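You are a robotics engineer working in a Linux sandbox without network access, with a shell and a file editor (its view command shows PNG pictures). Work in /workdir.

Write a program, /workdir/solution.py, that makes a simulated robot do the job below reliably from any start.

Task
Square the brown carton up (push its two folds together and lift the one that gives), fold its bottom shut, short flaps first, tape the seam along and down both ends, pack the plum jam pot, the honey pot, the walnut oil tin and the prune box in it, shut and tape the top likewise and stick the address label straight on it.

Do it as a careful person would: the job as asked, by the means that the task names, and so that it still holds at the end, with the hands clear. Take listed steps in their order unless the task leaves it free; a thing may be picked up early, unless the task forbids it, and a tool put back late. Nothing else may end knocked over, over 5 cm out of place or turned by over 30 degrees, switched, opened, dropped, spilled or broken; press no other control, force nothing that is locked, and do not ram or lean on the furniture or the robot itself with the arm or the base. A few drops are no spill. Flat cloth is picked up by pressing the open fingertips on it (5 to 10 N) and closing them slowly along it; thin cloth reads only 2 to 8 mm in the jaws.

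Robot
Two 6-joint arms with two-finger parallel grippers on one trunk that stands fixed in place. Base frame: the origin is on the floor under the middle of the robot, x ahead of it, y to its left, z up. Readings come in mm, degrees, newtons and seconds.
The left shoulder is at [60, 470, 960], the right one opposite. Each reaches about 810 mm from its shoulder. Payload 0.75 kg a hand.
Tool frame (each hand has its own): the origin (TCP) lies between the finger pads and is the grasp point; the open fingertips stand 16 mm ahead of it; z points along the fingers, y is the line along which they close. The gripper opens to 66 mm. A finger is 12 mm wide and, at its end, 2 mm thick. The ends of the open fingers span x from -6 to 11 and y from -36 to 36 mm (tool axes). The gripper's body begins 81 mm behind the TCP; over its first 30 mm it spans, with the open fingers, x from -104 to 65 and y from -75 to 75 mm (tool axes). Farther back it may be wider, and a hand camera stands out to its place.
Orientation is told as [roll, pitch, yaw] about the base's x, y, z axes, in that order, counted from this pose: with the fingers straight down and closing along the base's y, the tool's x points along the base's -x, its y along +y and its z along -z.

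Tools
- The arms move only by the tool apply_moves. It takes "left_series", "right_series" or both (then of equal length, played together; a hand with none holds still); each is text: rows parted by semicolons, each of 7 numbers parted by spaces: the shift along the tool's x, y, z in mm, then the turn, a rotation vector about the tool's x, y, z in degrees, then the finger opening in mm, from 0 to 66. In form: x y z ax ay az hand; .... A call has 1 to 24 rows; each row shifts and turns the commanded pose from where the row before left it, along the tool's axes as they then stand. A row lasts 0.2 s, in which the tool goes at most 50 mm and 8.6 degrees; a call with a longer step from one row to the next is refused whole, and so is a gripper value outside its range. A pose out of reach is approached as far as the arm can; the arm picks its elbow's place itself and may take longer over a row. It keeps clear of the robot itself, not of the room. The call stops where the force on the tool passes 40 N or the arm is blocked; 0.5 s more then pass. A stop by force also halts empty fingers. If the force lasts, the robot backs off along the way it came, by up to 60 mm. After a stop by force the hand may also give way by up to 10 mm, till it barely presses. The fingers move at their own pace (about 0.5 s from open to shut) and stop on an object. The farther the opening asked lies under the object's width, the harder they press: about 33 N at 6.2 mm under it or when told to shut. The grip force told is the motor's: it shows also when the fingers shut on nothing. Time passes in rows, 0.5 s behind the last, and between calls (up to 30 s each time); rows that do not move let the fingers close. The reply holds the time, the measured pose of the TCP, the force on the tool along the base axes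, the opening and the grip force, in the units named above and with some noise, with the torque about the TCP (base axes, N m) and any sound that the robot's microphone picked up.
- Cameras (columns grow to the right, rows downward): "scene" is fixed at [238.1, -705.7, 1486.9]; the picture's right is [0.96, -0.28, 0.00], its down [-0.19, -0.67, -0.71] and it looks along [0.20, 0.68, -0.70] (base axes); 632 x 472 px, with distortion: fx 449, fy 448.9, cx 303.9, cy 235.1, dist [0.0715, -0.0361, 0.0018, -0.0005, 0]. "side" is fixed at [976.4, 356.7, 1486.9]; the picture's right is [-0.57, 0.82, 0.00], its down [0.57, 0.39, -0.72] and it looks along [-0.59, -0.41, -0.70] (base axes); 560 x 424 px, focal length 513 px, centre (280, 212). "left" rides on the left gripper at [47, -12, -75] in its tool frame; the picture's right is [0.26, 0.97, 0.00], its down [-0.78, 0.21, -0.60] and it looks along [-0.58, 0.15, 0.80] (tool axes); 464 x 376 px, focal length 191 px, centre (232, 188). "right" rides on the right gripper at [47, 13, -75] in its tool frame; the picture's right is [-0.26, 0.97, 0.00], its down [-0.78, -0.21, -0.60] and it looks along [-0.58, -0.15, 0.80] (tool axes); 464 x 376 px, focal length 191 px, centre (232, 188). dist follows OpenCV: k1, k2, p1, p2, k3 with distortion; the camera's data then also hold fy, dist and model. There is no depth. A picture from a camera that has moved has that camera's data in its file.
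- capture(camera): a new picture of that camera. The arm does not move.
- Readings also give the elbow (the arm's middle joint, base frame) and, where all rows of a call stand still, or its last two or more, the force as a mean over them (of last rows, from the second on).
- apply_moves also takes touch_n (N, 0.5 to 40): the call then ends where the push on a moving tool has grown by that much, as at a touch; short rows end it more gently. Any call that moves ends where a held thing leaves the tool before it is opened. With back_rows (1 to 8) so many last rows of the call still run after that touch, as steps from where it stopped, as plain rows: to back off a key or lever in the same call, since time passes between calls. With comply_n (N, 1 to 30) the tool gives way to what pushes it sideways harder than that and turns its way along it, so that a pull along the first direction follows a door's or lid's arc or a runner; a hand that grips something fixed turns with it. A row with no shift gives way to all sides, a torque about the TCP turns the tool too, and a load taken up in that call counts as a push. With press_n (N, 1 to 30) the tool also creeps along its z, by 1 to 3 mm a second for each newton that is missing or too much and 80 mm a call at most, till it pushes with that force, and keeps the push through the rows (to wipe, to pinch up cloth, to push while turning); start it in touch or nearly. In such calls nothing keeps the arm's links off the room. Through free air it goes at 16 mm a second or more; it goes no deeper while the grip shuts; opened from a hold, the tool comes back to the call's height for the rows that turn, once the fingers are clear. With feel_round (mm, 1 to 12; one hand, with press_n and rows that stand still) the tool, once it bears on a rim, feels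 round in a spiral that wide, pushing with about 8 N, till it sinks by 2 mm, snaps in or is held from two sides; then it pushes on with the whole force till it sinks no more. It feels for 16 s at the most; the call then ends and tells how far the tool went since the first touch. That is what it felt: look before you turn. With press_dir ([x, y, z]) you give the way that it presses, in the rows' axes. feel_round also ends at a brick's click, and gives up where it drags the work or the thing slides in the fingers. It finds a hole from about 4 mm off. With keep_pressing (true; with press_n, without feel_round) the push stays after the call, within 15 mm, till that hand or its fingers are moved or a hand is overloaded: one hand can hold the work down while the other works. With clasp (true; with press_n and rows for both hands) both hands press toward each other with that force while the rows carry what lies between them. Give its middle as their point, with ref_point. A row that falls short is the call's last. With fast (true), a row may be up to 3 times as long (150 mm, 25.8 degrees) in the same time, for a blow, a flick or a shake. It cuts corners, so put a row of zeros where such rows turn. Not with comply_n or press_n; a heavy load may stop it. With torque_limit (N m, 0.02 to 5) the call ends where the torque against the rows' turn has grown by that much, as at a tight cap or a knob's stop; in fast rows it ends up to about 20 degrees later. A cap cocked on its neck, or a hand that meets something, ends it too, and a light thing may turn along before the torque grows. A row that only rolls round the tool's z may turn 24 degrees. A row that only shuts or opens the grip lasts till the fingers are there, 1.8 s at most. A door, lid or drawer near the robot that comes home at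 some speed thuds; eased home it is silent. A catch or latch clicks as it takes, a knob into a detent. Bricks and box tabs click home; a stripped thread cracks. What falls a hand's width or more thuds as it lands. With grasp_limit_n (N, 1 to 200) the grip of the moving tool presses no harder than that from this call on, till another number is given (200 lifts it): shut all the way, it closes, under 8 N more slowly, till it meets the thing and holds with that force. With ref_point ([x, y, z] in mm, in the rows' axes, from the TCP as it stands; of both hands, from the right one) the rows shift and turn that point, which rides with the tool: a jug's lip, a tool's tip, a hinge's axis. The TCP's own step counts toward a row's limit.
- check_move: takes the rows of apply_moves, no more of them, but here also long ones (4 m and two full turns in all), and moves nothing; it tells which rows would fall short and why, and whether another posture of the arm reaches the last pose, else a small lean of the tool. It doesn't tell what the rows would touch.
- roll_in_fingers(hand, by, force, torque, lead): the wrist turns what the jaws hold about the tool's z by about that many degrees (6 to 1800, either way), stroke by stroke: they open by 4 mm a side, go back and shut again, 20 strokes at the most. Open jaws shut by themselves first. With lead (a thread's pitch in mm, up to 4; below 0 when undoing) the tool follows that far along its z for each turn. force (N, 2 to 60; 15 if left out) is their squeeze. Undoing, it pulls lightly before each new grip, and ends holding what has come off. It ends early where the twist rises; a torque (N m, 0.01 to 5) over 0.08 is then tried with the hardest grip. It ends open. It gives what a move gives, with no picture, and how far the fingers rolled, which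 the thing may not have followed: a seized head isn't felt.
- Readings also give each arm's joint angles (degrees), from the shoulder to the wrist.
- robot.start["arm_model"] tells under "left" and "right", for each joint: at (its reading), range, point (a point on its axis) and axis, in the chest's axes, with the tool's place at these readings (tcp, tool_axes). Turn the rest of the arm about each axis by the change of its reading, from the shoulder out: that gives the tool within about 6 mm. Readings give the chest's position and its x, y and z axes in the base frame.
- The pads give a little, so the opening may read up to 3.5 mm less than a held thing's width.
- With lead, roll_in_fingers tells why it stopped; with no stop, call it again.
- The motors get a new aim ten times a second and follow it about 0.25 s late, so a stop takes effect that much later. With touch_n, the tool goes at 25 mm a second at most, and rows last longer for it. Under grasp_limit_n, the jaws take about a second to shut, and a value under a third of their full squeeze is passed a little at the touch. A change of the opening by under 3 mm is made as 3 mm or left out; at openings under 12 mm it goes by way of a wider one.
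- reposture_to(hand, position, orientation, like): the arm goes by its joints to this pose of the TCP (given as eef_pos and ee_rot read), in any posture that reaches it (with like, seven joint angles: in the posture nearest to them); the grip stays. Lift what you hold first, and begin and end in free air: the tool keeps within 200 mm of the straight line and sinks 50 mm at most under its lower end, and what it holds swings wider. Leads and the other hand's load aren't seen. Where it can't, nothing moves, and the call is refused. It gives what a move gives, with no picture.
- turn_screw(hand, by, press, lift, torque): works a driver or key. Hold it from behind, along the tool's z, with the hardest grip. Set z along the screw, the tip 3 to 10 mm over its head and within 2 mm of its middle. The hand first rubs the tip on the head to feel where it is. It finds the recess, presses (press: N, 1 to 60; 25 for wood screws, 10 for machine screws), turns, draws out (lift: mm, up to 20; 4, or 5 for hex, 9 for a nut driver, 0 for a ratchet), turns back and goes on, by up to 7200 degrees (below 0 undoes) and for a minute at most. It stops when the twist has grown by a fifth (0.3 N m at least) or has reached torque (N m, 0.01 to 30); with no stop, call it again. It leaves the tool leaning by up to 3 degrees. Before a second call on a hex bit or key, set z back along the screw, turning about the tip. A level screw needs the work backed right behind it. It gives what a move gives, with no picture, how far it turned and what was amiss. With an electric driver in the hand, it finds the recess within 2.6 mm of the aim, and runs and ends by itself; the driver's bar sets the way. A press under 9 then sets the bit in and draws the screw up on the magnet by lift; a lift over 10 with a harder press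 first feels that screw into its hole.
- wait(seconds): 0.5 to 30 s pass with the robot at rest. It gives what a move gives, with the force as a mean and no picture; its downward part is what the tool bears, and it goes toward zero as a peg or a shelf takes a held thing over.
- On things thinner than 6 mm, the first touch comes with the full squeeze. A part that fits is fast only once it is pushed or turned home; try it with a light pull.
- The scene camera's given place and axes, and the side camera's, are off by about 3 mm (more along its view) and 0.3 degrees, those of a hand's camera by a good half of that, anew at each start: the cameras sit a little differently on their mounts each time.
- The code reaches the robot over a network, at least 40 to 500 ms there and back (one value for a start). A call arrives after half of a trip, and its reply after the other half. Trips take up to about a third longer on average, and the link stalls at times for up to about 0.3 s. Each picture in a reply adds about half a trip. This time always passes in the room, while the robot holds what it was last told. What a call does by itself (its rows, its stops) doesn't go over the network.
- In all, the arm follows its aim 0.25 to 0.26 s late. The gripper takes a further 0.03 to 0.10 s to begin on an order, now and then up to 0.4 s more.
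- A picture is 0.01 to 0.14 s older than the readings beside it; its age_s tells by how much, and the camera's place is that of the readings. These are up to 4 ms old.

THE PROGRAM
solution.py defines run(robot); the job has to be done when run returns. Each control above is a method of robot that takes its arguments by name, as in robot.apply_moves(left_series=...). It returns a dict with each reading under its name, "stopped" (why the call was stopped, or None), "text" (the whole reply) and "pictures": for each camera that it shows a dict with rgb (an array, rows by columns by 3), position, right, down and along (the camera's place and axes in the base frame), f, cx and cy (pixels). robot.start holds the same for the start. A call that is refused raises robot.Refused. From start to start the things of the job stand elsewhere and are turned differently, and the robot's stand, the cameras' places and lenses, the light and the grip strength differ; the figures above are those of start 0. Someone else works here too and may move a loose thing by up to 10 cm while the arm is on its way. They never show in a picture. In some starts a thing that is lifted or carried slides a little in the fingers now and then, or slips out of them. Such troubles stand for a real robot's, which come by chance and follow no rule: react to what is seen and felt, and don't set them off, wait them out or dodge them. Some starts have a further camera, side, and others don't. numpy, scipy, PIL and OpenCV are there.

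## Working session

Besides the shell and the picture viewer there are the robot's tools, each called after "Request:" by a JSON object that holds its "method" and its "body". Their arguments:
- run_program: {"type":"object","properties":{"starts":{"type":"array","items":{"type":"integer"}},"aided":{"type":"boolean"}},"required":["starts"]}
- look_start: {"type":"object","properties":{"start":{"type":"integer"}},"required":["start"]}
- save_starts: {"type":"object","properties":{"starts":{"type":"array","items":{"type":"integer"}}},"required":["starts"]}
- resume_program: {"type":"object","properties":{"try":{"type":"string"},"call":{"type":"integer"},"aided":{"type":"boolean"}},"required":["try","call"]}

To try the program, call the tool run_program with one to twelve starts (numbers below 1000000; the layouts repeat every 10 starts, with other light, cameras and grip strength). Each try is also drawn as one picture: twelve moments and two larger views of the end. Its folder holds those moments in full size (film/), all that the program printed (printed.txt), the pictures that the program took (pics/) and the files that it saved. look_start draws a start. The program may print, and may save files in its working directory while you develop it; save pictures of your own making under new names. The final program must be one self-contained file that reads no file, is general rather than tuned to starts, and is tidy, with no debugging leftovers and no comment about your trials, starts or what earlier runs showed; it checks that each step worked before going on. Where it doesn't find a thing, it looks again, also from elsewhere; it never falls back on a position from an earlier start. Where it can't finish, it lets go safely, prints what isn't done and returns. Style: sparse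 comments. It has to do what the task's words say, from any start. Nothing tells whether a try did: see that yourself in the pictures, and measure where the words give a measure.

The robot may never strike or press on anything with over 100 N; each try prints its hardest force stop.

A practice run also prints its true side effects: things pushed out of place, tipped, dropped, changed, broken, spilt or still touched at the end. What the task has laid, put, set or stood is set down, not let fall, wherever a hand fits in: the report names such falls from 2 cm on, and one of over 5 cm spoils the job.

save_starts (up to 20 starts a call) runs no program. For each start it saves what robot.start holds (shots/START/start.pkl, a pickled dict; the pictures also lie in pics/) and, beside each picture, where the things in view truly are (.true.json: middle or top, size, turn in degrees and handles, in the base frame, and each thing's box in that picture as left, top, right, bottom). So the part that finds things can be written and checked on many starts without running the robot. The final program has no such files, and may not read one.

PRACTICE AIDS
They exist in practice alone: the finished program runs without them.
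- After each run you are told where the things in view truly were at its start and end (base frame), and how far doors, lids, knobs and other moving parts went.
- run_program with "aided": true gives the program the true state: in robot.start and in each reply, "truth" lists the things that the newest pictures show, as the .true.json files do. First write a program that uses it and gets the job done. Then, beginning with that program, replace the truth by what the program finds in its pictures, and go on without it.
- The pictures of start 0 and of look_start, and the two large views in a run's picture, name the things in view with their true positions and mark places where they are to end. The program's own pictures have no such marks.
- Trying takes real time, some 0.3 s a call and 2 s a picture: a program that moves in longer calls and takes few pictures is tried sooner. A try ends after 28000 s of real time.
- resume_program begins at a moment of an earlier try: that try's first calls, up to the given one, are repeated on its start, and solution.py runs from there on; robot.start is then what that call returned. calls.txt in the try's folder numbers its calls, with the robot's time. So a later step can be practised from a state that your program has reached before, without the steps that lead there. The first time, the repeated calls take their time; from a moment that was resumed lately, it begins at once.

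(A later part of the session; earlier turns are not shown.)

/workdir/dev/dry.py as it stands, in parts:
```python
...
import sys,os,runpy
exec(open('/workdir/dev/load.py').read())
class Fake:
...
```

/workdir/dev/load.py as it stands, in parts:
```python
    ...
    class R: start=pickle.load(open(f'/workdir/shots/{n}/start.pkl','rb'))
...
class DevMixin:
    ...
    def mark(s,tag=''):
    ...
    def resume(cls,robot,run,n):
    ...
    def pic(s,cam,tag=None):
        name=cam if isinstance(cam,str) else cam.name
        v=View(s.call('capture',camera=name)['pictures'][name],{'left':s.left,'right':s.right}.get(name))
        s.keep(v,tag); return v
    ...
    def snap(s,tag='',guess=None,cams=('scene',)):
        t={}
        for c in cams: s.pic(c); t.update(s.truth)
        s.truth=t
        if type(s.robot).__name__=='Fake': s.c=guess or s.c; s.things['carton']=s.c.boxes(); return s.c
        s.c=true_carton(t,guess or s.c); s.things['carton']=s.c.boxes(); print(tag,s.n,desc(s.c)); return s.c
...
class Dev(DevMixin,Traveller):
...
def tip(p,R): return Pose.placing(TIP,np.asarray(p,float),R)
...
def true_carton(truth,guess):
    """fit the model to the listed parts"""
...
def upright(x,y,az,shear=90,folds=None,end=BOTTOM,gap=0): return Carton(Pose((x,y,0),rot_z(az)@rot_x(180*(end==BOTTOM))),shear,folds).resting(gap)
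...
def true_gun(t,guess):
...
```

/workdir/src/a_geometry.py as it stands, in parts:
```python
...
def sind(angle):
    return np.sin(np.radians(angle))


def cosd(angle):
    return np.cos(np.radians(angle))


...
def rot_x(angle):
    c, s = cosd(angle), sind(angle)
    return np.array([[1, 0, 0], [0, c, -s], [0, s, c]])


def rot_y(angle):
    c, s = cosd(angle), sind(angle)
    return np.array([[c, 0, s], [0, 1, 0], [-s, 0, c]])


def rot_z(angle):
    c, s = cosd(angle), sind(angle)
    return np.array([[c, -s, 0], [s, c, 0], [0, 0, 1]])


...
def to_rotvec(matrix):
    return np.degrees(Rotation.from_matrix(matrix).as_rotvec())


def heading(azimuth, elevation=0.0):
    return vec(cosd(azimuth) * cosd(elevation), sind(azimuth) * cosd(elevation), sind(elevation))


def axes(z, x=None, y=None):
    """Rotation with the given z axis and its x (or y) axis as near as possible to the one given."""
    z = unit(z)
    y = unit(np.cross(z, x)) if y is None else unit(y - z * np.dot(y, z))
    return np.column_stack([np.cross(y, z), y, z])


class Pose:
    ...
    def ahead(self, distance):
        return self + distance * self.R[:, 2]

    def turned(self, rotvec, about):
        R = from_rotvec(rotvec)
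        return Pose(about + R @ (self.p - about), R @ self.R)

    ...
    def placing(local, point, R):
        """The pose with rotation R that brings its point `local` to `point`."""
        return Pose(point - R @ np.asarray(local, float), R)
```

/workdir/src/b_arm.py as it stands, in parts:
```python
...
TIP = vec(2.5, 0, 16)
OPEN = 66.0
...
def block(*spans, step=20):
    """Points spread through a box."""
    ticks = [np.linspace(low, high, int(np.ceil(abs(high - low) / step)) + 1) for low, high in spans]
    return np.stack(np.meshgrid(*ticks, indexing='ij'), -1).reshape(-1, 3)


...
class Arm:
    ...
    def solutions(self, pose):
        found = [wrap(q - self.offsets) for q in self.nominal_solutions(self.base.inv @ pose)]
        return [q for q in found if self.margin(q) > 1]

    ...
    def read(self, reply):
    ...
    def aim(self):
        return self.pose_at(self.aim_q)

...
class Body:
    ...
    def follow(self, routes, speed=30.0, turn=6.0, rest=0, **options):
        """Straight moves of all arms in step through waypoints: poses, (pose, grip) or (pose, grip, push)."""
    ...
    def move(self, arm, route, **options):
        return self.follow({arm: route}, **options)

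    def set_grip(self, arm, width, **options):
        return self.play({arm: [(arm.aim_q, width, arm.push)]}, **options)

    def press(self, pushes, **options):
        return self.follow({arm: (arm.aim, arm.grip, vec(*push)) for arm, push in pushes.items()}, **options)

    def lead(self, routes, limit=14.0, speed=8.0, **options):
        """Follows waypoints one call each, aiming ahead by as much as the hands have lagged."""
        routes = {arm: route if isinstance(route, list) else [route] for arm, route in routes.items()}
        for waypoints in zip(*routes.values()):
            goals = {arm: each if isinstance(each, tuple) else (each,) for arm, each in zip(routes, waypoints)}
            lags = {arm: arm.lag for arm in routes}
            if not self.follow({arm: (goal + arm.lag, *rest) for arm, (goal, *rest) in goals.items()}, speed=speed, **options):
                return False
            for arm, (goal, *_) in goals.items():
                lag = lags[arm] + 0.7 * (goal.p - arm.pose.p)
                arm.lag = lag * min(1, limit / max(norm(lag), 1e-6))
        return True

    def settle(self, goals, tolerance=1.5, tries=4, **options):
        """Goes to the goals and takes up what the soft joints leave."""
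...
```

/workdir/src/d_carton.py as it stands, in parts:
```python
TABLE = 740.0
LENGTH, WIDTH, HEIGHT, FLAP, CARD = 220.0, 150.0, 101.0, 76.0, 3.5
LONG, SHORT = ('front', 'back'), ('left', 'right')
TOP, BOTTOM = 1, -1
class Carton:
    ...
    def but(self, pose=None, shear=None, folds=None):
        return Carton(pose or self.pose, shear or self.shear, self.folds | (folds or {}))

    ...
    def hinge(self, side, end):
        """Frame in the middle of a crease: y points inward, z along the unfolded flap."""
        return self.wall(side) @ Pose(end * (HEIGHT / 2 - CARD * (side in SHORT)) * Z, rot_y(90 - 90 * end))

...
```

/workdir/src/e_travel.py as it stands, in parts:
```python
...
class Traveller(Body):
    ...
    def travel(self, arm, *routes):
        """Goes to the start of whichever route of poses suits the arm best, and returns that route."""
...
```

Request:
{"method": "resume_program", "body": {"try": "061_start3", "call": 556, "aided": true}}

```text
start 3: the program ran to its end; ended at 793 s after 25 calls; force stops 0; side effects: pk carton right top is still touched; pk carton front top is still touched; pk carton left top is still touched; picture: runs/062_start3/film.png
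truly, at the start (base frame, mm): brown carton middle [473.0, 35.0, 742.0], turned -90.0 degrees; plum jam pot middle [407.0, 255.0, 771.0], turned -152.0 degrees; brown carton inside top [428.0, 35.0, 818.0], turned -90.0 degrees; honey pot middle [384.0, 364.0, 771.0], turned 133.0 degrees; walnut oil tin middle [505.0, 248.0, 770.0], turned 145.0 degrees; prune box middle [498.0, 345.0, 760.0], turned 54.0 degrees; address label middle [410.0, -340.0, 815.0], turned -90.0 degrees; brown carton back bottom flap middle [384.0, -115.0, 751.0], turned to 0.0 degrees (shut 90.0, open 0.0); brown carton left bottom flap middle [388.0, 70.0, 748.0], turned to 0.0 degrees (shut 90.0, open 0.0); brown carton right bottom flap middle [388.0, -150.0, 744.0], turned to -0.0 degrees (shut 90.0, open 0.0); brown carton front bottom flap middle [384.0, 35.0, 742.0], turned to 0.0 degrees (shut 90.0, open 0.0); brown carton left wall middle [473.0, 70.0, 748.0], turned to 2.0 degrees (shut 90.0, open 0.0); brown carton back wall middle [473.0, -115.0, 751.0], turned to 178.0 degrees (shut 90.0, open 0.0); brown carton right wall middle [473.0, -150.0, 744.0], turned to 2.0 degrees (shut 90.0, open 0.0); brown carton left top flap middle [558.0, 70.0, 748.0], turned to 0.0 degrees (shut 90.0, open 0.0); red tape gun middle [677.0, 211.0, 769.0], turned -90.0 degrees
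truly, at the end (base frame, mm): brown carton middle [467.0, -14.0, 792.0], turned -126.0 degrees; plum jam pot middle [440.0, 10.0, 775.0], turned -126.0 degrees; honey pot middle [369.0, 57.0, 774.0], turned 100.0 degrees; walnut oil tin middle [443.0, 86.0, 777.0], turned 144.0 degrees; prune box middle [364.0, -26.0, 767.0], turned -33.0 degrees; address label middle [410.0, -340.0, 815.0], turned -90.0 degrees; brown carton front top flap middle [466.0, -14.0, 881.0], turned to 0.8 degrees (shut 90.0, open 0.0); brown carton right top flap middle [358.0, -32.0, 832.0], turned to 100.9 degrees (shut 90.0, open 0.0); brown carton back wall middle [338.0, 70.0, 792.0], turned to 92.6 degrees (shut 90.0, open 0.0); brown carton back top flap middle [319.0, 83.0, 874.0], turned to -36.7 degrees (shut 90.0, open 0.0); brown carton right wall middle [337.0, -63.0, 792.0], turned to 87.4 degrees (shut 90.0, open 0.0); brown carton left top flap middle [447.0, 88.0, 850.0], turned to 73.6 degrees (shut 90.0, open 0.0); brown carton back bottom flap middle [369.0, 47.0, 742.0], turned to 90.0 degrees (shut 90.0, open 0.0); brown carton right bottom flap middle [358.0, -31.0, 745.0], turned to 89.8 degrees (shut 90.0, open 0.0); brown carton front bottom flap middle [436.0, 8.0, 742.0], turned to 90.1 degrees (shut 90.0, open 0.0); brown carton left bottom flap middle [447.0, 87.0, 745.0], turned to 89.8 degrees (shut 90.0, open 0.0)
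truly, parts that move: brown carton back bottom flap turns from 90 (shut) to 0 (open) degrees: 0 at the start, 0 to 90.1 on the way, 90 at the end; brown carton left bottom flap turns from 90 (shut) to 0 (open) degrees: 0 at the start, 0 to 89.9 on the way, 89.8 at the end; brown carton right bottom flap turns from 90 (shut) to 0 (open) degrees: -0 at the start, -0 to 89.9 on the way, 89.8 at the end; brown carton front bottom flap turns from 90 (shut) to 0 (open) degrees: 0 at the start, 0 to 90.2 on the way, 90.1 at the end; brown carton left wall turns from 90 (shut) to 0 (open) degrees: 2 at the start, 2 to 87.4 on the way, 87.4 at the end; brown carton back wall turns from 90 (shut) to 0 (open) degrees: 178 at the start, 92.6 to 178 on the way, 92.6 at the end; brown carton right wall turns from 90 (shut) to 0 (open) degrees: 2 at the start, 2 to 87.4 on the way, 87.4 at the end; brown carton left top flap turns from 90 (shut) to 0 (open) degrees: 0 at the start, -34.5 to 112.5 on the way, 73.6 at the end
start 557 p[399.3  17.9 792.5] az58.0 up[0.0, -0.0, 1.0] sh87 ft=-38 fb=90 bt=-37 bb=90 lt=60 lb=90 rt=61 rb=90
half 568 p[402.4  27.1 792.4] az54.5 up[0.0, 0.0, 1.0] sh87 ft=-38 fb=90 bt=-37 bb=90 lt=76 lb=90 rt=80 rb=90
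   L [ -2.9  14.7 -19.4] [-68.   11.3  11.2] [-21.1   5.8  -7.9] 65.3 R [ -13.2 -137.6   51. ] [-2.  -0.3 -4.9]
wedge 573 p[402.5  27.7 792.4] az54.5 up[0.0, -0.0, 1.0] sh87 ft=-38 fb=90 bt=-37 bb=90 lt=74 lb=90 rt=100 rb=90
   L [  5.9  14.8 -23.2] [-64.1  11.3  -6.7] [-23.    5.5  -5.7] 66.0 R [ -13.6 -138.    52.1] [-1.9 -0.4 -3.9]
MARK wedge 574
0 578 p[402.5  27.8 792.4] az54.5 up[0.0, -0.0, 1.0] sh87 ft=-13 fb=90 bt=-37 bb=90 lt=74 lb=90 rt=101 rb=90
   L [  6.6  14.6 -23.7] [-63.4  11.2  -7.5] [-22.3   5.3  -6.3] 66.0 R [-18.1 -95.8  61.2] [-2.8 -3.1 -9.5]
24 581 p[402.4  27.8 792.4] az54.5 up[-0.0, -0.0, 1.0] sh87 fb=90 bt=-37 bb=90 lt=74 lb=90 rt=101 rb=90
   L [  5.7  14.8 -23.7] [-64.3  11.4  -7.5] [-23.2   5.7  -6.3] 65.6 R [-18.8 -79.8  60.8] [ -6.1 -20.9  -8.8]
```

```bash
cd /workdir
cat > solution.py <<'E'
exec(open('/workdir/dev/load.py').read())
def run(robot):
    b=Dev.resume(robot,'061_start3',556); L=b.left; R=b.right; c=b.c; real=type(robot).__name__!='Fake'; ALL=('left','right','scene')
    az=c.pose.yaw; U=c.pose.R[:,0]; T=Pose(c.pose.p+47*Z,rot_z(az))
    def l(h,v=48,u=-58): return T@tip(vec(u,v,h),axes(heading(180,-38),x=-Y))
    def rep(t,cams=('scene',)):
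        cc=b.snap(t,cams=cams); TT=Pose(cc.pose.p+47*Z,rot_z(cc.pose.yaw)); print('   L',TT.inv@(L.pose@TIP),TT.inv@(L.pose@vec(0,75*np.sign(-L.pose.R[2,1]),-81)),(L.pose.p-L.aim.p)@T.R,'R',TT.inv@(R.pose@TIP),(R.pose.p-R.aim.p)@T.R); return cc
    RM=axes(heading(az+55,-30),x=-Z); H=c.hinge('front',TOP)
    pt=lambda y,z:tip(H@vec(0,y,z)-20*U,RM)
    def larc(k,r=60,load=1):
        return pt(r*sind(k)-7*cosd(k),r*cosd(k)+7*sind(k)),0,H.R@vec(0,cosd(k),-sind(k))*9.0*(12+0.33*abs(k))*load/r-Z
    R.grip=0; b.travel(R,[pt(-85,60),pt(-60,50)]+[larc(k)[0] for k in (0,90)]); b.lead({R:[pt(-72,52),pt(-58,48)]})
    L.grip=0; b.travel(L,[l(100,40),l(50),l(-6)]); b.lead({L:[l(70),l(50),(l(30),0,-2*Z),(l(12),0,-4*Z)]}); rep('half',('side',))
    b.lead({L:[(l(-2),0,-7*Z),l(-6)]}); rep('bar',ALL); b.mark('bar')
    for k in (-30,-15,0,12,24,36,48):
        b.lead({R:larc(k)},limit=25)
        if k in (0,24,48): cc=rep(k)
        if real and k==24 and cc.folds['front',TOP]<8: return
    b.mark('48'); b.move(L,[(l(25,52),0,0*Z),l(95,60,-40)],speed=12); rep('Lout')
    b.lead({R:[larc(k,54) for k in (60,75,88)]},limit=25); rep('88',ALL); b.mark('88')
E
python dev/dry.py 3 -v | tail -8
```

```text
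   L [-58.  48.  -6.] [64.6 50.5 -5.4] [0. 0. 0.] R [-16.6 -83.7  63.5] [0. 0. 0.]
   L [-58.  48.  -6.] [64.6 50.5 -5.4] [0. 0. 0.] R [-16.6 -58.7  61.1] [0. 0. 0.]
   L [-58.  48.  -6.] [64.6 50.5 -5.4] [0. 0. 0.] R [-16.6 -36.8  48.8] [0. 0. 0.]
MARK 48 584
   L [-40.  60.  95.] [82.6 62.5 95.6] [0. 0. 0.] R [-16.6 -36.8  48.8] [0. 0. 0.]
   L [-40.  60.  95.] [82.6 62.5 95.6] [0. 0. 0.] R [-16.6 -23.   12.4] [0. 0. 0.]
MARK 88 593
dry okcall 582 gap 24 palm [ 90. 138.] margin [27. 26.] q4 [-59, 68]
call 584 gap 24 palm [ 90. 138.] margin [27. 26.] q4 [-59, 68]
```

Request:
{"method": "resume_program", "body": {"try": "061_start3", "call": 556, "aided": true}}

```text
start 3: the program ran to its end; ended at 809 s after 38 calls; force stops 0; side effects: pk carton front top is still touched; picture: runs/063_start3/film.png
truly, at the start (base frame, mm): brown carton middle [473.0, 35.0, 742.0], turned -90.0 degrees; plum jam pot middle [407.0, 255.0, 771.0], turned -152.0 degrees; brown carton inside top [428.0, 35.0, 818.0], turned -90.0 degrees; honey pot middle [384.0, 364.0, 771.0], turned 133.0 degrees; walnut oil tin middle [505.0, 248.0, 770.0], turned 145.0 degrees; prune box middle [498.0, 345.0, 760.0], turned 54.0 degrees; address label middle [410.0, -340.0, 815.0], turned -90.0 degrees; brown carton back bottom flap middle [384.0, -115.0, 751.0], turned to 0.0 degrees (shut 90.0, open 0.0); brown carton left bottom flap middle [388.0, 70.0, 748.0], turned to 0.0 degrees (shut 90.0, open 0.0); brown carton right bottom flap middle [388.0, -150.0, 744.0], turned to -0.0 degrees (shut 90.0, open 0.0); brown carton front bottom flap middle [384.0, 35.0, 742.0], turned to 0.0 degrees (shut 90.0, open 0.0); brown carton left wall middle [473.0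, 70.0, 748.0], turned to 2.0 degrees (shut 90.0, open 0.0); brown carton back wall middle [473.0, -115.0, 751.0], turned to 178.0 degrees (shut 90.0, open 0.0); brown carton right wall middle [473.0, -150.0, 744.0], turned to 2.0 degrees (shut 90.0, open 0.0); brown carton left top flap middle [558.0, 70.0, 748.0], turned to 0.0 degrees (shut 90.0, open 0.0); red tape gun middle [677.0, 211.0, 769.0], turned -90.0 degrees
truly, at the end (base frame, mm): brown carton middle [466.0, -21.0, 792.0], turned -122.0 degrees; honey pot middle [364.0, 45.0, 774.0], turned 103.0 degrees; walnut oil tin middle [436.0, 78.0, 777.0], turned 148.0 degrees; prune box middle [364.0, -39.0, 767.0], turned -30.0 degrees; address label middle [410.0, -340.0, 815.0], turned -90.0 degrees; brown carton front top flap middle [434.0, -1.0, 843.0], turned to 90.0 degrees (shut 90.0, open 0.0); brown carton right top flap middle [359.0, -44.0, 839.0], turned to 89.7 degrees (shut 90.0, open 0.0); brown carton back top flap middle [313.0, 67.0, 874.0], turned to -36.8 degrees (shut 90.0, open 0.0); brown carton left top flap middle [440.0, 79.0, 839.0], turned to 89.7 degrees (shut 90.0, open 0.0); brown carton right wall middle [340.0, -78.0, 792.0], turned to 87.4 degrees (shut 90.0, open 0.0); brown carton right bottom flap middle [359.0, -44.0, 745.0], turned to 89.7 degrees (shut 90.0, open 0.0); brown carton back wall middle [333.0, 55.0, 792.0], turned to 92.6 degrees (shut 90.0, open 0.0); brown carton back bottom flap middle [365.0, 35.0, 742.0], turned to 90.0 degrees (shut 90.0, open 0.0); brown carton left bottom flap middle [440.0, 79.0, 745.0], turned to 89.7 degrees (shut 90.0, open 0.0); brown carton left wall middle [459.0, 112.0, 792.0], turned to 87.4 degrees (shut 90.0, open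 0.0); label feeder middle [436.0, -340.0, 777.0], turned -90.0 degrees
truly, parts that move: brown carton back bottom flap turns from 90 (shut) to 0 (open) degrees: 0 at the start, 0 to 90.1 on the way, 90 at the end; brown carton left bottom flap turns from 90 (shut) to 0 (open) degrees: 0 at the start, 0 to 89.8 on the way, 89.7 at the end; brown carton right bottom flap turns from 90 (shut) to 0 (open) degrees: -0 at the start, -0 to 89.9 on the way, 89.7 at the end; brown carton front bottom flap turns from 90 (shut) to 0 (open) degrees: 0 at the start, 0 to 90.2 on the way, 90.1 at the end; brown carton left wall turns from 90 (shut) to 0 (open) degrees: 2 at the start, 2 to 87.4 on the way, 87.4 at the end; brown carton back wall turns from 90 (shut) to 0 (open) degrees: 178 at the start, 92.6 to 178 on the way, 92.6 at the end; brown carton right wall turns from 90 (shut) to 0 (open) degrees: 2 at the start, 2 to 87.4 on the way, 87.4 at the end; brown carton left top flap turns from 90 (shut) to 0 (open) degrees: 0 at the start, 0 to 94.8 on the way, 89.7 at the end
half 568 p[399.4  17.8 792.5] az57.9 up[0.0, 0.0, 1.0] sh87 ft=-38 fb=90 bt=-37 bb=90 lt=82 lb=90 rt=82 rb=90
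   L [-58.1  48.4   9.3] [64.5 51.4 11.5] [ 1.9  2.6 -8.7] R [ -16.9 -133.4   52.5] [-2.1  0.3 -2.6]
bar 573 p[399.5  17.4 792.3] az57.9 up[-0.0, 0.0, 1.0] sh87 ft=-38 fb=90 bt=-37 bb=90 lt=95 lb=90 rt=94 rb=90
   L [-56.9  48.9  -1.7] [65.6 54.1  0.9] [ 2.6  3.8 -1.9] R [ -16.6 -133.1   52.6] [-2.1  0.3 -2.6]
MARK bar 574
0 578 p[399.5  17.3 792.3] az58.0 up[-0.0, 0.0, 1.0] sh87 ft=-10 fb=90 bt=-37 bb=90 lt=95 lb=90 rt=94 rb=90
   L [-55.9  48.6  -3. ] [66.6 54.5 -0.4] [ 3.4  3.3 -3.2] R [-18.1 -91.5  61. ] [-3.1 -4.  -8.7]
24 581 p[399.6  17.2 792.2] az58.0 up[-0.0, -0.0, 1.0] sh87 ft=23 fb=90 bt=-37 bb=90 lt=95 lb=90 rt=94 rb=90
   L [-55.9  48.2  -2.4] [66.5 54.3  0.1] [ 3.3  2.8 -2.7] R [-15.5 -55.6  60. ] [-2.3  2.2 -8.6]
48 584 p[399.6  17.1 792.3] az58.0 up[-0.0, -0.0, 1.0] sh87 ft=41 fb=90 bt=-37 bb=90 lt=95 lb=90 rt=94 rb=90
   L [-56.   48.5  -2.4] [66.5 54.6  0.1] [ 3.3  3.1 -2.6] R [-16.  -40.   50.8] [-2.4 -4.5 -6.1]
MARK 48 585
Lout 587 p[399.5  17.1 792.4] az57.9 up[0.0, -0.0, 1.0] sh87 ft=41 fb=90 bt=-37 bb=90 lt=88 lb=90 rt=83 rb=90
   L [-41.2  61.7  91.9] [81.4 64.4 93. ] [-1.6  1.1 -3.1] R [-16.4 -39.5  50.5] [-2.9 -3.8 -6.2]
88 593 p[399.5  17.1 792.3] az57.9 up[0.0, -0.0, 1.0] sh87 ft=90 fb=90 bt=-37 bb=90 lt=90 lb=90 rt=90 rb=90
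   L [-41.1  61.6  93.2] [81.5 64.2 94.3] [-1.6  1.1 -1.9] R [-17.4 -24.2  10.6] [ -4.    0.8 -11.6]
MARK 88 594
```

```bash
cd /workdir
cat > src/g_job.py <<'E'
GOODS = {'plum jam pot': vec(52, 52, 62), 'honey pot': vec(52, 52, 62),
         'walnut oil tin': vec(70, 40, 60), 'prune box': vec(85, 45, 40)}
STATION = Pose((392, 18, TABLE), rot_z(54))
GUN_WEIGHT = 4.5


def at_tip(point, R):
    return Pose.placing(TIP, point, R)


def slanted(azimuth, elevation):
    return axes(heading(azimuth, elevation), x=-Z)


class Shutting:
    """Folding the flaps of the carton's upper end. Places are given along the seam, toward the left arm, and up."""

    @property
    def top(self):
        return Pose(self.carton.pose.p + HEIGHT / 2 * Z, rot_z(self.carton.pose.yaw))

    @property
    def end(self):
        return TOP if self.carton.pose.R[2, 2] > 0 else BOTTOM

    @property
    def short_flaps(self):
        return {self.left: 'left', self.right: 'right'}

    @property
    def long_flaps(self):
        return dict(zip(self.arms, LONG[::-self.end]))

    def fold_of(self, side):
        return self.carton.folds[side, self.end]

    def beside(self, side, R, inward, up, along=0.0, finger=0.0):
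        """Tool pose with the inner fingertip at this place from the middle of a crease."""
        hinge = self.carton.hinge(side, self.end)
        point = TIP + Y * np.sign(hinge.R[:, 1] @ R[:, 1]) * finger
        return Pose.placing(point, hinge @ vec(along, inward, up), R)

    def folding(self, side, R, angle, radius, along=0.0, grip=OPEN, sense=1, share=1.0):
        """Waypoint at which a fingertip holds a flap at this angle, from outside (sense 1) or from inside."""
        normal = sense * vec(0, cosd(angle), -sind(angle))
        _, inward, up = radius * vec(0, sind(angle), cosd(angle)) - (4 if grip else 7) * normal
        torque = (5.8 if side in SHORT else 9.0) * (12 + 0.33 * abs(angle))
        push = self.carton.hinge(side, self.end).R @ normal * share * torque / radius
        return self.beside(side, R, inward, up, along, grip / 2), grip, push

    def over_flap(self, side, tilt, lean=0.0, roll=1):
        return self.carton.hinge(side, self.end).R @ rot_y(lean) @ rot_x(tilt) @ axes(-Z, x=roll * X)

    def spread(self, sides, turns, angle=-75):
        """Bends two opposite flaps outward, both at once so that the carton stays where it is."""
        near = lambda arm, inward, up: self.beside(sides[arm], turns[arm], inward, up, finger=OPEN / 2)
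        bent = lambda arm, k, share=1.0: self.folding(sides[arm], turns[arm], k, 55, sense=-1, share=share)
        for arm in self.arms:
            self.approach(arm, OPEN, [near(arm, 33, 110), near(arm, 30, 55), bent(arm, angle)[0]])
        self.follow({arm: near(arm, 30, 62) for arm in self.arms}, speed=15)
        self.lead({arm: [near(arm, 25, 55), near(arm, 12, 55)] for arm in self.arms})
        self.lead({arm: [bent(arm, k) for k in np.linspace(0, angle, 7)] for arm in self.arms}, limit=25)
        self.follow({arm: [bent(arm, angle + 25, 0), near(arm, -15, 110)] for arm in self.arms}, speed=12)
        self.look(self.carton.but(folds={(side, self.end): angle / 2 for side in sides.values()}))

    def fold_short_flaps(self, angle=113):
        sides = self.short_flaps
        turns = {arm: self.over_flap(side, 14) for arm, side in sides.items()}
        near = lambda arm, inward, up: self.beside(sides[arm], turns[arm], inward, up, finger=OPEN / 2)
        bent = lambda arm, k, share=1.0: self.folding(sides[arm], turns[arm], k, 52, share=share)
        out = FLAP * sind(min(0, *map(self.fold_of, SHORT))) - 26
        for arm in self.arms:
            self.approach(arm, OPEN, [near(arm, out, 95), near(arm, out, 50), bent(arm, angle)[0]])
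        self.lead({arm: [near(arm, out, 58)] + [near(arm, k, 51) for k in np.arange(out + 8, -15, 19)] for arm in self.arms})
        self.lead({arm: [bent(arm, k) for k in (-3, 15, 35, 60, 85, 100, angle)] for arm in self.arms}, limit=20)
        self.follow({arm: [bent(arm, 90, 0.3), bent(arm, 60, 0), near(arm, 35, 100)] for arm in self.arms}, speed=10)
        self.look(self.carton.but(folds={(side, self.end): 61 for side in SHORT}))

    def fold_long_flaps(self):
        """The left hand lies across both short flaps till the first long flap covers them."""
        left, right, sides, top = self.left, self.right, self.long_flaps, self.top
        turns = {left: top.R @ slanted(-90, -45), right: top.R @ slanted(55, -30)}
        near = lambda arm, inward, up: self.beside(sides[arm], turns[arm], inward, up, -20)
        bent = lambda arm, k, share=1.0: self.folding(sides[arm], turns[arm], k, 60 - max(0, k - 48) / 6, -20, 0, share=share)
        bar = lambda up, along=-58: top @ at_tip(vec(along, 48, up), axes(heading(180, -38), x=-Y))

        def come_behind(arm):
            start = min(0, self.fold_of(sides[arm]))
            out = FLAP * sind(start) - 12
            self.approach(arm, 0, [near(arm, out - 26, 62), near(arm, out, 50), bent(arm, 0)[0], bent(arm, 88)[0]])
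            self.lead({arm: [near(arm, out - 14, 53), near(arm, out, 50)]})
            return [k for k in (-30, -15, 0, 12, 24, 36, 48) if k > start]

        angles = come_behind(right)
        self.approach(left, 0, [bar(95), bar(-9)])
        self.lead({left: [bar(66), bar(46), (bar(26), 0, -2 * Z), (bar(8), 0, -4 * Z), (bar(-5), 0, -7 * Z), bar(-9)]})
        self.lead({right: [bent(right, k) for k in angles]}, limit=25)
        self.move(left, [(bar(22), 0, 0 * Z), bar(95, -40)], speed=12)
        self.lead({right: [bent(right, k) for k in (60, 75, 88)]}, limit=25)
        self.look(self.carton.but(folds={(side, self.end): 89 for side in (*SHORT, sides[right])}))
        self.lead({left: [bent(left, k) for k in come_behind(left) + [60, 75, 88]]}, limit=25)
        self.follow({arm: [bent(arm, 75, 0.6), bent(arm, 60, 0.2), bent(arm, 45, 0), near(arm, 0, 80)] for arm in self.arms}, speed=8)
        self.look(self.carton.but(folds={(side, self.end): 48 for side in LONG}))

    def hold_flaps(self):
        """Presses both long flaps shut with the right hand's two fingertips, at the far end of the seam."""
        above = lambda up: self.top @ at_tip(vec(70, 0, up), slanted(40, -36))
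        self.approach(self.right, OPEN, [above(85), above(5)])
        self.settle({self.right: above(62)}, tries=2)
        self.lead({self.right: [(above(up), OPEN, -push * Z) for up, push in ((45, 2), (32, 6), (20, 9), (7, 12))]})
        self.press({self.right: -15 * Z}, rest=1)
        self.look(self.carton.but(folds={(side, self.end): 90 for side in LONG + SHORT}))


class Taping:
    def take_gun(self):
        left = self.left
        self.find_gun()
        grasp = self.gun @ Pose((182, 33.5, 2), rot_y(-36) @ rot_z(180))
        grasp = grasp.turned(-23 * self.gun.R[:, 0], grasp.p)
        self.approach(left, 50, [grasp.ahead(-60) + 20 * Z, grasp])
        del self.things['gun']
        self.move(left, [grasp.ahead(-45), grasp.ahead(-15)], speed=12)
        self.settle({left: grasp}, tolerance=2)
        self.set_grip(left, 0)
        self.hold = Pose((183, 33.5, -3), rot_y(-47) @ rot_z(180))
        left.load = self.hold.inv @ GUN
        self.move(left, [(grasp + 20 * Z, 0, GUN_WEIGHT * Z), grasp + 120 * Z, grasp + vec(-40, 30, 230)], speed=12)

    def rolling(self, along, up, slope, forward=0.0, upward=0.0):
        """Waypoint with the roller's axle at this place by the seam and the gun's handle rising at this slope."""
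        gun = self.top @ Pose((along, 0, up + 2), rot_x(90) @ rot_z(slope))
        return gun @ self.hold, 0, self.top.R @ vec(forward, 0, GUN_WEIGHT + upward)

    def roll(self, *stations, free=None):
        self.lead({self.left: [self.rolling(*station) for station in stations]}, free=free)

    def run_tape(self):
        left, right = self.left, self.right
        seam = self.top.R[:, 0]
        self.travel(left, [self.rolling(*station)[0] for station in
                           ((-150, -50, 95), (-124, 0, 90), (-110, 22, 85), (0, 12, 80), (110, 12, 60), (124, -40, 25))])
        self.check_hold()
        self.settle({left: self.rolling(-140, -60, 95)[0]}, tolerance=2.5)
        self.roll((-124, -60, 95), (-116, -60, 95, 2), (-116, -60, 95, 3), (-116, -40, 95, 3, 3), (-116, -20, 95, 2, 3),
                  (-116, -5, 95, 2, 3), (-116, 10, 92, 2, 3), (-113, 20, 90, 2, 3), (-103, 22, 90, 2, 1), (-92, 14, 88, 3, -3))
        self.roll((-80, 11, 88, 3, -6), free=Z)
        self.check_hold()
        self.move(right, [(right.aim + 25 * Z, OPEN, 0 * Z), right.aim.ahead(-50) + vec(50, -60, 20)], speed=15)
        self.roll(*[(along, 11, slope, 2, -5) for along, slope in ((-50, 85), (-25, 85), (0, 85), (30, 80), (60, 72), (85, 66))], free=Z)
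        self.check_hold()
        steady = lambda up: self.top @ at_tip(vec(-55, 0, up), slanted(25, -42))
        self.move(right, steady(50))
        self.lead({right: [steady(20), (steady(5), OPEN, -4 * Z)]})
        self.press({right: -13 * Z})
        self.roll((100, 12, 60, 2, -3), (113, 14, 50, 2, -2), free=Z)
        self.roll((126, 11, 40, 2, -1), (129, -2, 32, 0, -2), (124, -18, 30, -1, -2))
        self.roll((122, -38, 30, -2, -2), (122, -56, 30, -3, -2), free=seam)
        self.check_hold()
        self.move(left, [self.rolling(*station) for station in ((150, -56, 35), (185, -35, 45), (190, 60, 50))], speed=10)
        self.move(right, [(right.aim + 25 * Z, OPEN, 0 * Z), right.aim.ahead(-50) + vec(50, -60, 20)], speed=15)

    def return_gun(self):
        left = self.left
        self.check_hold()
        place = self.gun_home @ self.hold - 15 * X
        place = place.turned(-12 * self.gun_home.R[:, 0], place.p)
        self.travel(left, [place + 120 * Z, place])
        self.lead({left: [place + up * Z for up in (60, 30, 14, 6)]})
        self.move(left, (place + left.lag, 0, 0 * Z), rest=1)
        self.set_grip(left, 45)
        left.load, left.push_at = np.zeros((0, 3)), TIP
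        self.move(left, [left.aim.ahead(-30), left.aim.ahead(-60) + 30 * Z], speed=12)
        self.find_gun()
E
python - <<'E'
s=open('/workdir/src/b_arm.py').read()
s=s.replace('''    def lead(self, routes, limit=14.0, speed=8.0, **options):
        """Follows waypoints one call each, aiming ahead by as much as the hands have lagged."""''','''    def lead(self, routes, limit=14.0, speed=8.0, free=None, **options):
        """Follows waypoints one call each, aiming ahead by as much as the hands have lagged, except along `free`."""''')
s=s.replace('''                lag = lags[arm] + 0.7 * (goal.p - arm.pose.p)
''','''                error = goal.p - arm.pose.p
                lag = lags[arm] + 0.7 * (error if free is None else error - free * (error @ free))
''')
open('/workdir/src/b_arm.py','w').write(s)
s=open('/workdir/src/e_travel.py').read()
s+='''
    def approach(self, arm, grip, *routes):
        """Travels with the fingers set to this opening."""
        if grip < arm.grip:
            self.set_grip(arm, grip)
        arm.grip = grip
        return self.travel(arm, *routes)
'''
open('/workdir/src/e_travel.py','w').write(s)
s=open('/workdir/src/d_carton.py').read()
s+='''

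GUN = np.vstack([block((-12, 170), (0, 30), (-29, 29), step=25), block((174, 294), (23, 43), (-20, 20), step=25)]
                + [vec(103, 60, side) + 50 * heading(angle) for angle in range(0, 360, 30) for side in (-25, 25)])
'''
open('/workdir/src/d_carton.py','w').write(s)
s=open('/workdir/dev/load.py').read()
s+='''
class TruthEyes:
    cams=('scene',)
    @property
    def real(s): return type(s.robot).__name__!='Fake'
    def look(s,guess=None,tag=None):
        import sys
        s.c=s.carton; s.carton=s.snap(tag or sys._getframe(1).f_code.co_name,guess or s.carton,cams=s.cams); return s.carton
    def find_gun(s):
        if s.real:
            s.pic('left')
            if 'red tape gun' not in s.truth: s.pic('side')
            s.gun=true_gun(s.truth,s.gun); print('   gun',s.gun.p,s.gun.yaw)
        s.things['gun']=[(s.gun@Pose((140,50,0)),vec(154,63,29))]
    def check_hold(s):
        L=s.left
        if s.real:
            s.pic('left'); t=dict(s.truth); s.pic('side'); t.update(s.truth); g=true_gun(t,L.pose@s.hold.inv); h=g.inv@L.pose; c=true_carton(t,s.carton)
            print('   H',s.n,h.p,to_rotvec(h.R@rot_z(180)),'roller',s.top.inv@g.p,'rigid',s.top.inv@(L.pose@s.hold.inv.p),'carton',s.top.inv@c.pose.p,round(c.pose.yaw,1),[round(v) for k,v in c.folds.items() if k[1]==s.end])
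            s.hold=Pose(h.p,rot_y(to_rotvec(h.R@rot_z(180))[1])@rot_z(180)); s.carton=c
        L.push_at=s.hold.inv.p
class DevJob(DevMixin,TruthEyes,Shutting,Taping,Traveller): pass
'''
open('/workdir/dev/load.py','w').write(s)
E
cat > solution.py <<'E'
exec(open('/workdir/dev/load.py').read())
def run(robot):
    b=DevJob.resume(robot,'061_start3',556); b.carton=b.c
    b.gun_home=b.gun=Pose((626.5,71,769),np.column_stack([Y,X,-Z])); b.gun=b.gun-14*X
    b.fold_long_flaps(); b.mark('tent'); b.hold_flaps(); b.mark('held'); b.take_gun(); b.mark('gun'); b.run_tape(); b.mark('taped'); b.return_gun(); b.look(); b.mark('back')
E
python dev/dry.py 3 -v | tail -8
```

```text
MARK tent 600
MARK held 610
MARK gun 617
MARK taped 653
MARK back 663
dry okcall 577 gap 24 palm [ 90. 138.] margin [27. 26.] q4 [-59, 68]
call 621 gap 11 palm [238. 110.] margin [18. 18.] q4 [71, 48]
call 622 gap 13 palm [228. 110.] margin [21. 18.] q4 [67, 48]
call 623 gap 16 palm [228. 110.] margin [25. 18.] q4 [63, 48]
call 624 gap 20 palm [228. 110.] margin [27. 18.] q4 [62, 48]
call 625 gap 20 palm [228. 110.] margin [27. 18.] q4 [62, 48]
call 626 gap 21 palm [248. 110.] margin [27. 18.] q4 [65, 48]
call 627 gap 21 palm [268. 110.] margin [27. 18.] q4 [68, 48]
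call 628 gap 20 palm [283. 110.] margin [26. 18.] q4 [70, 48]
call 629 gap 19 palm [302. 110.] margin [29. 18.] q4 [69, 48]
call 630 gap 18 palm [314. 110.] margin [32. 18.] q4 [67, 48]
call 631 gap 19 palm [316. 110.] margin [35. 18.] q4 [66, 48]
call 632 gap 21 palm [308. 110.] margin [39. 18.] q4 [60, 48]
call 633 gap 21 palm [305. 110.] margin [41. 18.] q4 [58, 48]
call 658 gap 265 palm [ 16. 172.] margin [ 6. 53.] q4 [63, 40]
call 659 gap 268 palm [ 10. 172.] margin [ 5. 53.] q4 [63, 40]
call 660 gap 268 palm [ 10. 172.] margin [ 5. 53.] q4 [63, 40]
```

Request:
{"method": "resume_program", "body": {"try": "061_start3", "call": 556, "aided": true}}

```text
start 3: the program crashed; ended at 895 s after 91 calls; force stops 4, the hardest at 40 N; side effects: pk gun is still touched; picture: runs/064_start3/film.png
truly, at the start (base frame, mm): brown carton middle [473.0, 35.0, 742.0], turned -90.0 degrees; plum jam pot middle [407.0, 255.0, 771.0], turned -152.0 degrees; brown carton inside top [428.0, 35.0, 818.0], turned -90.0 degrees; honey pot middle [384.0, 364.0, 771.0], turned 133.0 degrees; walnut oil tin middle [505.0, 248.0, 770.0], turned 145.0 degrees; prune box middle [498.0, 345.0, 760.0], turned 54.0 degrees; address label middle [410.0, -340.0, 815.0], turned -90.0 degrees; brown carton back bottom flap middle [384.0, -115.0, 751.0], turned to 0.0 degrees (shut 90.0, open 0.0); brown carton left bottom flap middle [388.0, 70.0, 748.0], turned to 0.0 degrees (shut 90.0, open 0.0); brown carton right bottom flap middle [388.0, -150.0, 744.0], turned to -0.0 degrees (shut 90.0, open 0.0); brown carton front bottom flap middle [384.0, 35.0, 742.0], turned to 0.0 degrees (shut 90.0, open 0.0); brown carton left wall middle [473.0, 70.0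, 748.0], turned to 2.0 degrees (shut 90.0, open 0.0); brown carton back wall middle [473.0, -115.0, 751.0], turned to 178.0 degrees (shut 90.0, open 0.0); brown carton right wall middle [473.0, -150.0, 744.0], turned to 2.0 degrees (shut 90.0, open 0.0); brown carton left top flap middle [558.0, 70.0, 748.0], turned to 0.0 degrees (shut 90.0, open 0.0); red tape gun middle [677.0, 211.0, 769.0], turned -90.0 degrees
truly, at the end (base frame, mm): brown carton middle [555.0, 199.0, 792.0], turned -102.0 degrees; address label middle [410.0, -340.0, 815.0], turned -90.0 degrees; red tape gun middle [467.0, 125.0, 1003.0], turned -116.0 degrees; brown carton front top flap middle [524.0, 205.0, 865.0], turned to 55.5 degrees (shut 90.0, open 0.0); brown carton back top flap middle [426.0, 219.0, 874.0], turned to 37.0 degrees (shut 90.0, open 0.0); brown carton right top flap middle [463.0, 139.0, 840.0], turned to 88.4 degrees (shut 90.0, open 0.0); brown carton right wall middle [457.0, 102.0, 792.0], turned to 87.4 degrees (shut 90.0, open 0.0); brown carton left top flap middle [495.0, 283.0, 840.0], turned to 88.8 degrees (shut 90.0, open 0.0); brown carton back wall middle [403.0, 223.0, 792.0], turned to 92.6 degrees (shut 90.0, open 0.0); label feeder middle [436.0, -340.0, 777.0], turned -90.0 degrees; leaflet middle [834.0, -170.0, 873.0], turned -90.0 degrees
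truly, parts that move: brown carton back bottom flap turns from 90 (shut) to 0 (open) degrees: 0 at the start, 0 to 90.1 on the way, 90 at the end; brown carton left bottom flap turns from 90 (shut) to 0 (open) degrees: 0 at the start, 0 to 89.8 on the way, 89.7 at the end; brown carton right bottom flap turns from 90 (shut) to 0 (open) degrees: -0 at the start, -0 to 89.9 on the way, 89.7 at the end; brown carton front bottom flap turns from 90 (shut) to 0 (open) degrees: 0 at the start, 0 to 90.2 on the way, 90 at the end; brown carton left wall turns from 90 (shut) to 0 (open) degrees: 2 at the start, 2 to 87.4 on the way, 87.4 at the end; brown carton back wall turns from 90 (shut) to 0 (open) degrees: 178 at the start, 92.6 to 178 on the way, 92.6 at the end; brown carton right wall turns from 90 (shut) to 0 (open) degrees: 2 at the start, 2 to 87.4 on the way, 87.4 at the end; brown carton left top flap turns from 90 (shut) to 0 (open) degrees: 0 at the start, 0 to 93.3 on the way, 88.8 at the end
fold_long_flaps 582 p[399.6  17.  792.3] az58.0 up[-0.0, -0.0, 1.0] sh87 ft=90 fb=90 bt=-36 bb=90 lt=90 lb=90 rt=90 rb=90
fold_long_flaps 599 p[399.6  16.9 792.3] az57.9 up[0.0, 0.0, 1.0] sh87 ft=53 fb=90 bt=43 bb=90 lt=89 lb=90 rt=89 rb=90
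MARK tent 600
hold_flaps 610 p[399.2  17.4 792.4] az58.4 up[-0.0, 0.0, 1.0] sh87 ft=90 fb=90 bt=38 bb=90 lt=90 lb=90 rt=90 rb=90
MARK held 611
   gun [618.  67. 769.] 92.27399836191903
MARK gun 621
   H 627 [179.2  33.2   1.1] [ -2.6 -40.1   1.6] roller [-147.9   26.4  -43.9] rigid [-145.2   -0.9  -48.9] carton [ -0.    0.1 -50.6] 58.3 [90, 38, 90, 90]
  >> 628 stopped in row 3 (left hand): the force on the tool passed its limit a []
  >> 630 stopped in row 3 (left hand): the force on the tool passed its limit a []
  >> 632 stopped in row 3 (left hand): the force on the tool passed its limit a []
  >> 634 stopped in row 3 (left hand): the force on the tool passed its limit a []
   H 638 [180.4  33.    1.5] [ -1.3 -41.7   3.6] roller [-83.9  -1.4   9.8] rigid [-74.5   2.   12.3] carton [ 34.3   3.6 -50.5] 56.5 [84, 37, 90, 89]
   H 647 [181.2  33.7   1.6] [  1.9 -45.2   1.7] roller [ 77.  -12.   12.7] rigid [83.7 -0.2 11.6] carton [171.5  35.8 -50.4] 78.5 [56, 37, 89, 88]
Traceback (most recent call last):
  File "solution.py", line 5, in run
    b.fold_long_flaps(); b.mark('tent'); b.hold_flaps(); b.mark('held'); b.take_gun(); b.mark('gun'); b.run_tape(); b.mark('taped'); b.return_gun(); b.look(); b.mark('back')
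                                                                                                      ~~~~~~~~~~^^
  File "/workdir/src/g_job.py", line 153, in run_tape
    self.move(right, steady(50))
    ~~~~~~~~~^^^^^^^^^^^^^^^^^^^
  File "/workdir/src/b_arm.py", line 234, in move
    return self.follow({arm: route}, **options)
           ~~~~~~~~~~~^^^^^^^^^^^^^^^^^^^^^^^^^
  File "/workdir/src/b_arm.py", line 229, in follow
    raise Failure(f'the {arm.name} hand cannot reach {np.round(goal.p)}')
<run_path>.Failure: the right hand cannot reach [470. 147. 905.]
```

```bash
cd /workdir
cat > tmp/st.py <<'E'
exec(open('/workdir/dev/load.py').read())
b=DevJob.resume(None,'061_start3',556); L=b.left; R=b.right
for a in b.arms: a.offsets*=0; a.base=Pose()
PASS=[(-140,-60,95),(-125,-60,95),(-125,-5,95),(-113,14,90),(-80,12,88),(0,12,85),(60,12,72),(100,12,60),(126,11,40),(122,-56,30),(185,-35,45)]
for x,y,az in ((416,26,50),(392,18,54),(385,35,45),(375,45,45),(370,35,42),(370,35,35),(360,40,40),(360,25,40),(380,55,50)):
  for g in (42,52):
    b.carton=upright(x,y,az); b.hold=Pose((182,33.5,0),rot_y(-g)@rot_z(180))
    qs=[[q for q in L.solutions(b.rolling(*s)[0]) if q[4]>0] for s in PASS]
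    print((x,y,az,g),[round(q[0][2]) if q else None for q in qs],'q5',[round(q[0][5]) for q in qs if q][::5],'q4',[round(q[0][4]) for q in qs if q][::5],'q3',[round(q[0][3]) for q in qs if q][::5])
E
python tmp/st.py
```

```text
(416, 26, 50, 42) [58, 62, 50, 54, 63, 75, 81, 80, 76, 81, 73] q5 [48, 23, -36] q4 [55, 45, 64] q3 [-37, -12, 64]
(416, 26, 50, 52) [41, 46, 24, 34, 47, 62, 69, 68, 62, 69, 58] q5 [37, 18, -27] q4 [70, 61, 76] q3 [-26, -6, 56]
(392, 18, 54, 42) [48, 53, 39, 47, 59, 76, 87, 90, 90, 96, 89] q5 [50, 35, -40] q4 [63, 47, 57] q3 [-39, -20, 67]
(392, 18, 54, 52) [23, 34, None, None, 43, 63, 76, 79, 79, 86, 77] q5 [39, -10] q4 [81, 57] q3 [-28, 36]
(385, 35, 45, 42) [72, 75, 65, 68, 74, 83, 86, 83, 76, 80, 71] q5 [50, 18, -38] q4 [50, 42, 68] q3 [-39, -9, 64]
(385, 35, 45, 52) [60, 63, 50, 53, 61, 71, 74, 70, 62, 68, 57] q5 [39, 14, -29] q4 [62, 58, 80] q3 [-27, -3, 56]
(375, 45, 45, 42) [76, 79, 69, 72, 78, 86, 89, 86, 79, 84, 75] q5 [52, 19, -40] q4 [49, 41, 68] q3 [-40, -9, 64]
(375, 45, 45, 52) [64, 67, 56, 58, 66, 75, 78, 74, 66, 72, 62] q5 [41, 14, -31] q4 [61, 57, 80] q3 [-28, -4, 57]
(370, 35, 42, 42) [77, 80, 70, 72, 78, 85, 87, 82, 74, 78, 69] q5 [51, 15, -38] q4 [48, 41, 70] q3 [-39, -6, 64]
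(370, 35, 42, 52) [66, 68, 57, 59, 66, 74, 75, 70, 60, 65, 54] q5 [39, 11, -29] q4 [60, 57, 82] q3 [-27, -2, 56]
(370, 35, 35, 42) [86, 88, 79, 79, 83, 86, 82, 73, 57, 60, 49] q5 [45, 0, -32] q4 [41, 41, 78] q3 [-37, 5, 61]
(370, 35, 35, 52) [75, 77, 67, 67, 71, 74, 69, 58, 36, 41, None] q5 [33, 0] q4 [53, 57] q3 [-24, 5]
(360, 40, 40, 42) [82, 84, 75, 77, 82, 88, 88, 83, 73, 77, 68] q5 [51, 12, -39] q4 [46, 40, 72] q3 [-40, -4, 63]
(360, 40, 40, 52) [71, 73, 63, 64, 70, 77, 77, 71, 59, 64, 53] q5 [39, 9, -30] q4 [58, 56, 84] q3 [-27, -1, 56]
(360, 25, 40, 42) [77, 80, 70, 72, 78, 85, 86, 81, 72, 76, 68] q5 [50, 14, -37] q4 [47, 41, 70] q3 [-39, -5, 63]
(360, 25, 40, 52) [66, 68, 57, 59, 66, 73, 74, 69, 58, 63, 52] q5 [38, 10, -28] q4 [60, 57, 83] q3 [-27, -1, 56]
(380, 55, 50, 42) [72, 75, 65, 69, 76, 87, 92, 92, 88, 93, 85] q5 [55, 27, -42] q4 [53, 42, 64] q3 [-41, -15, 66]
(380, 55, 50, 52) [60, 63, 51, 55, 64, 76, 82, 81, 76, 82, 73] q5 [44, 20, -34] q4 [65, 57, 75] q3 [-29, -8, 57]
```

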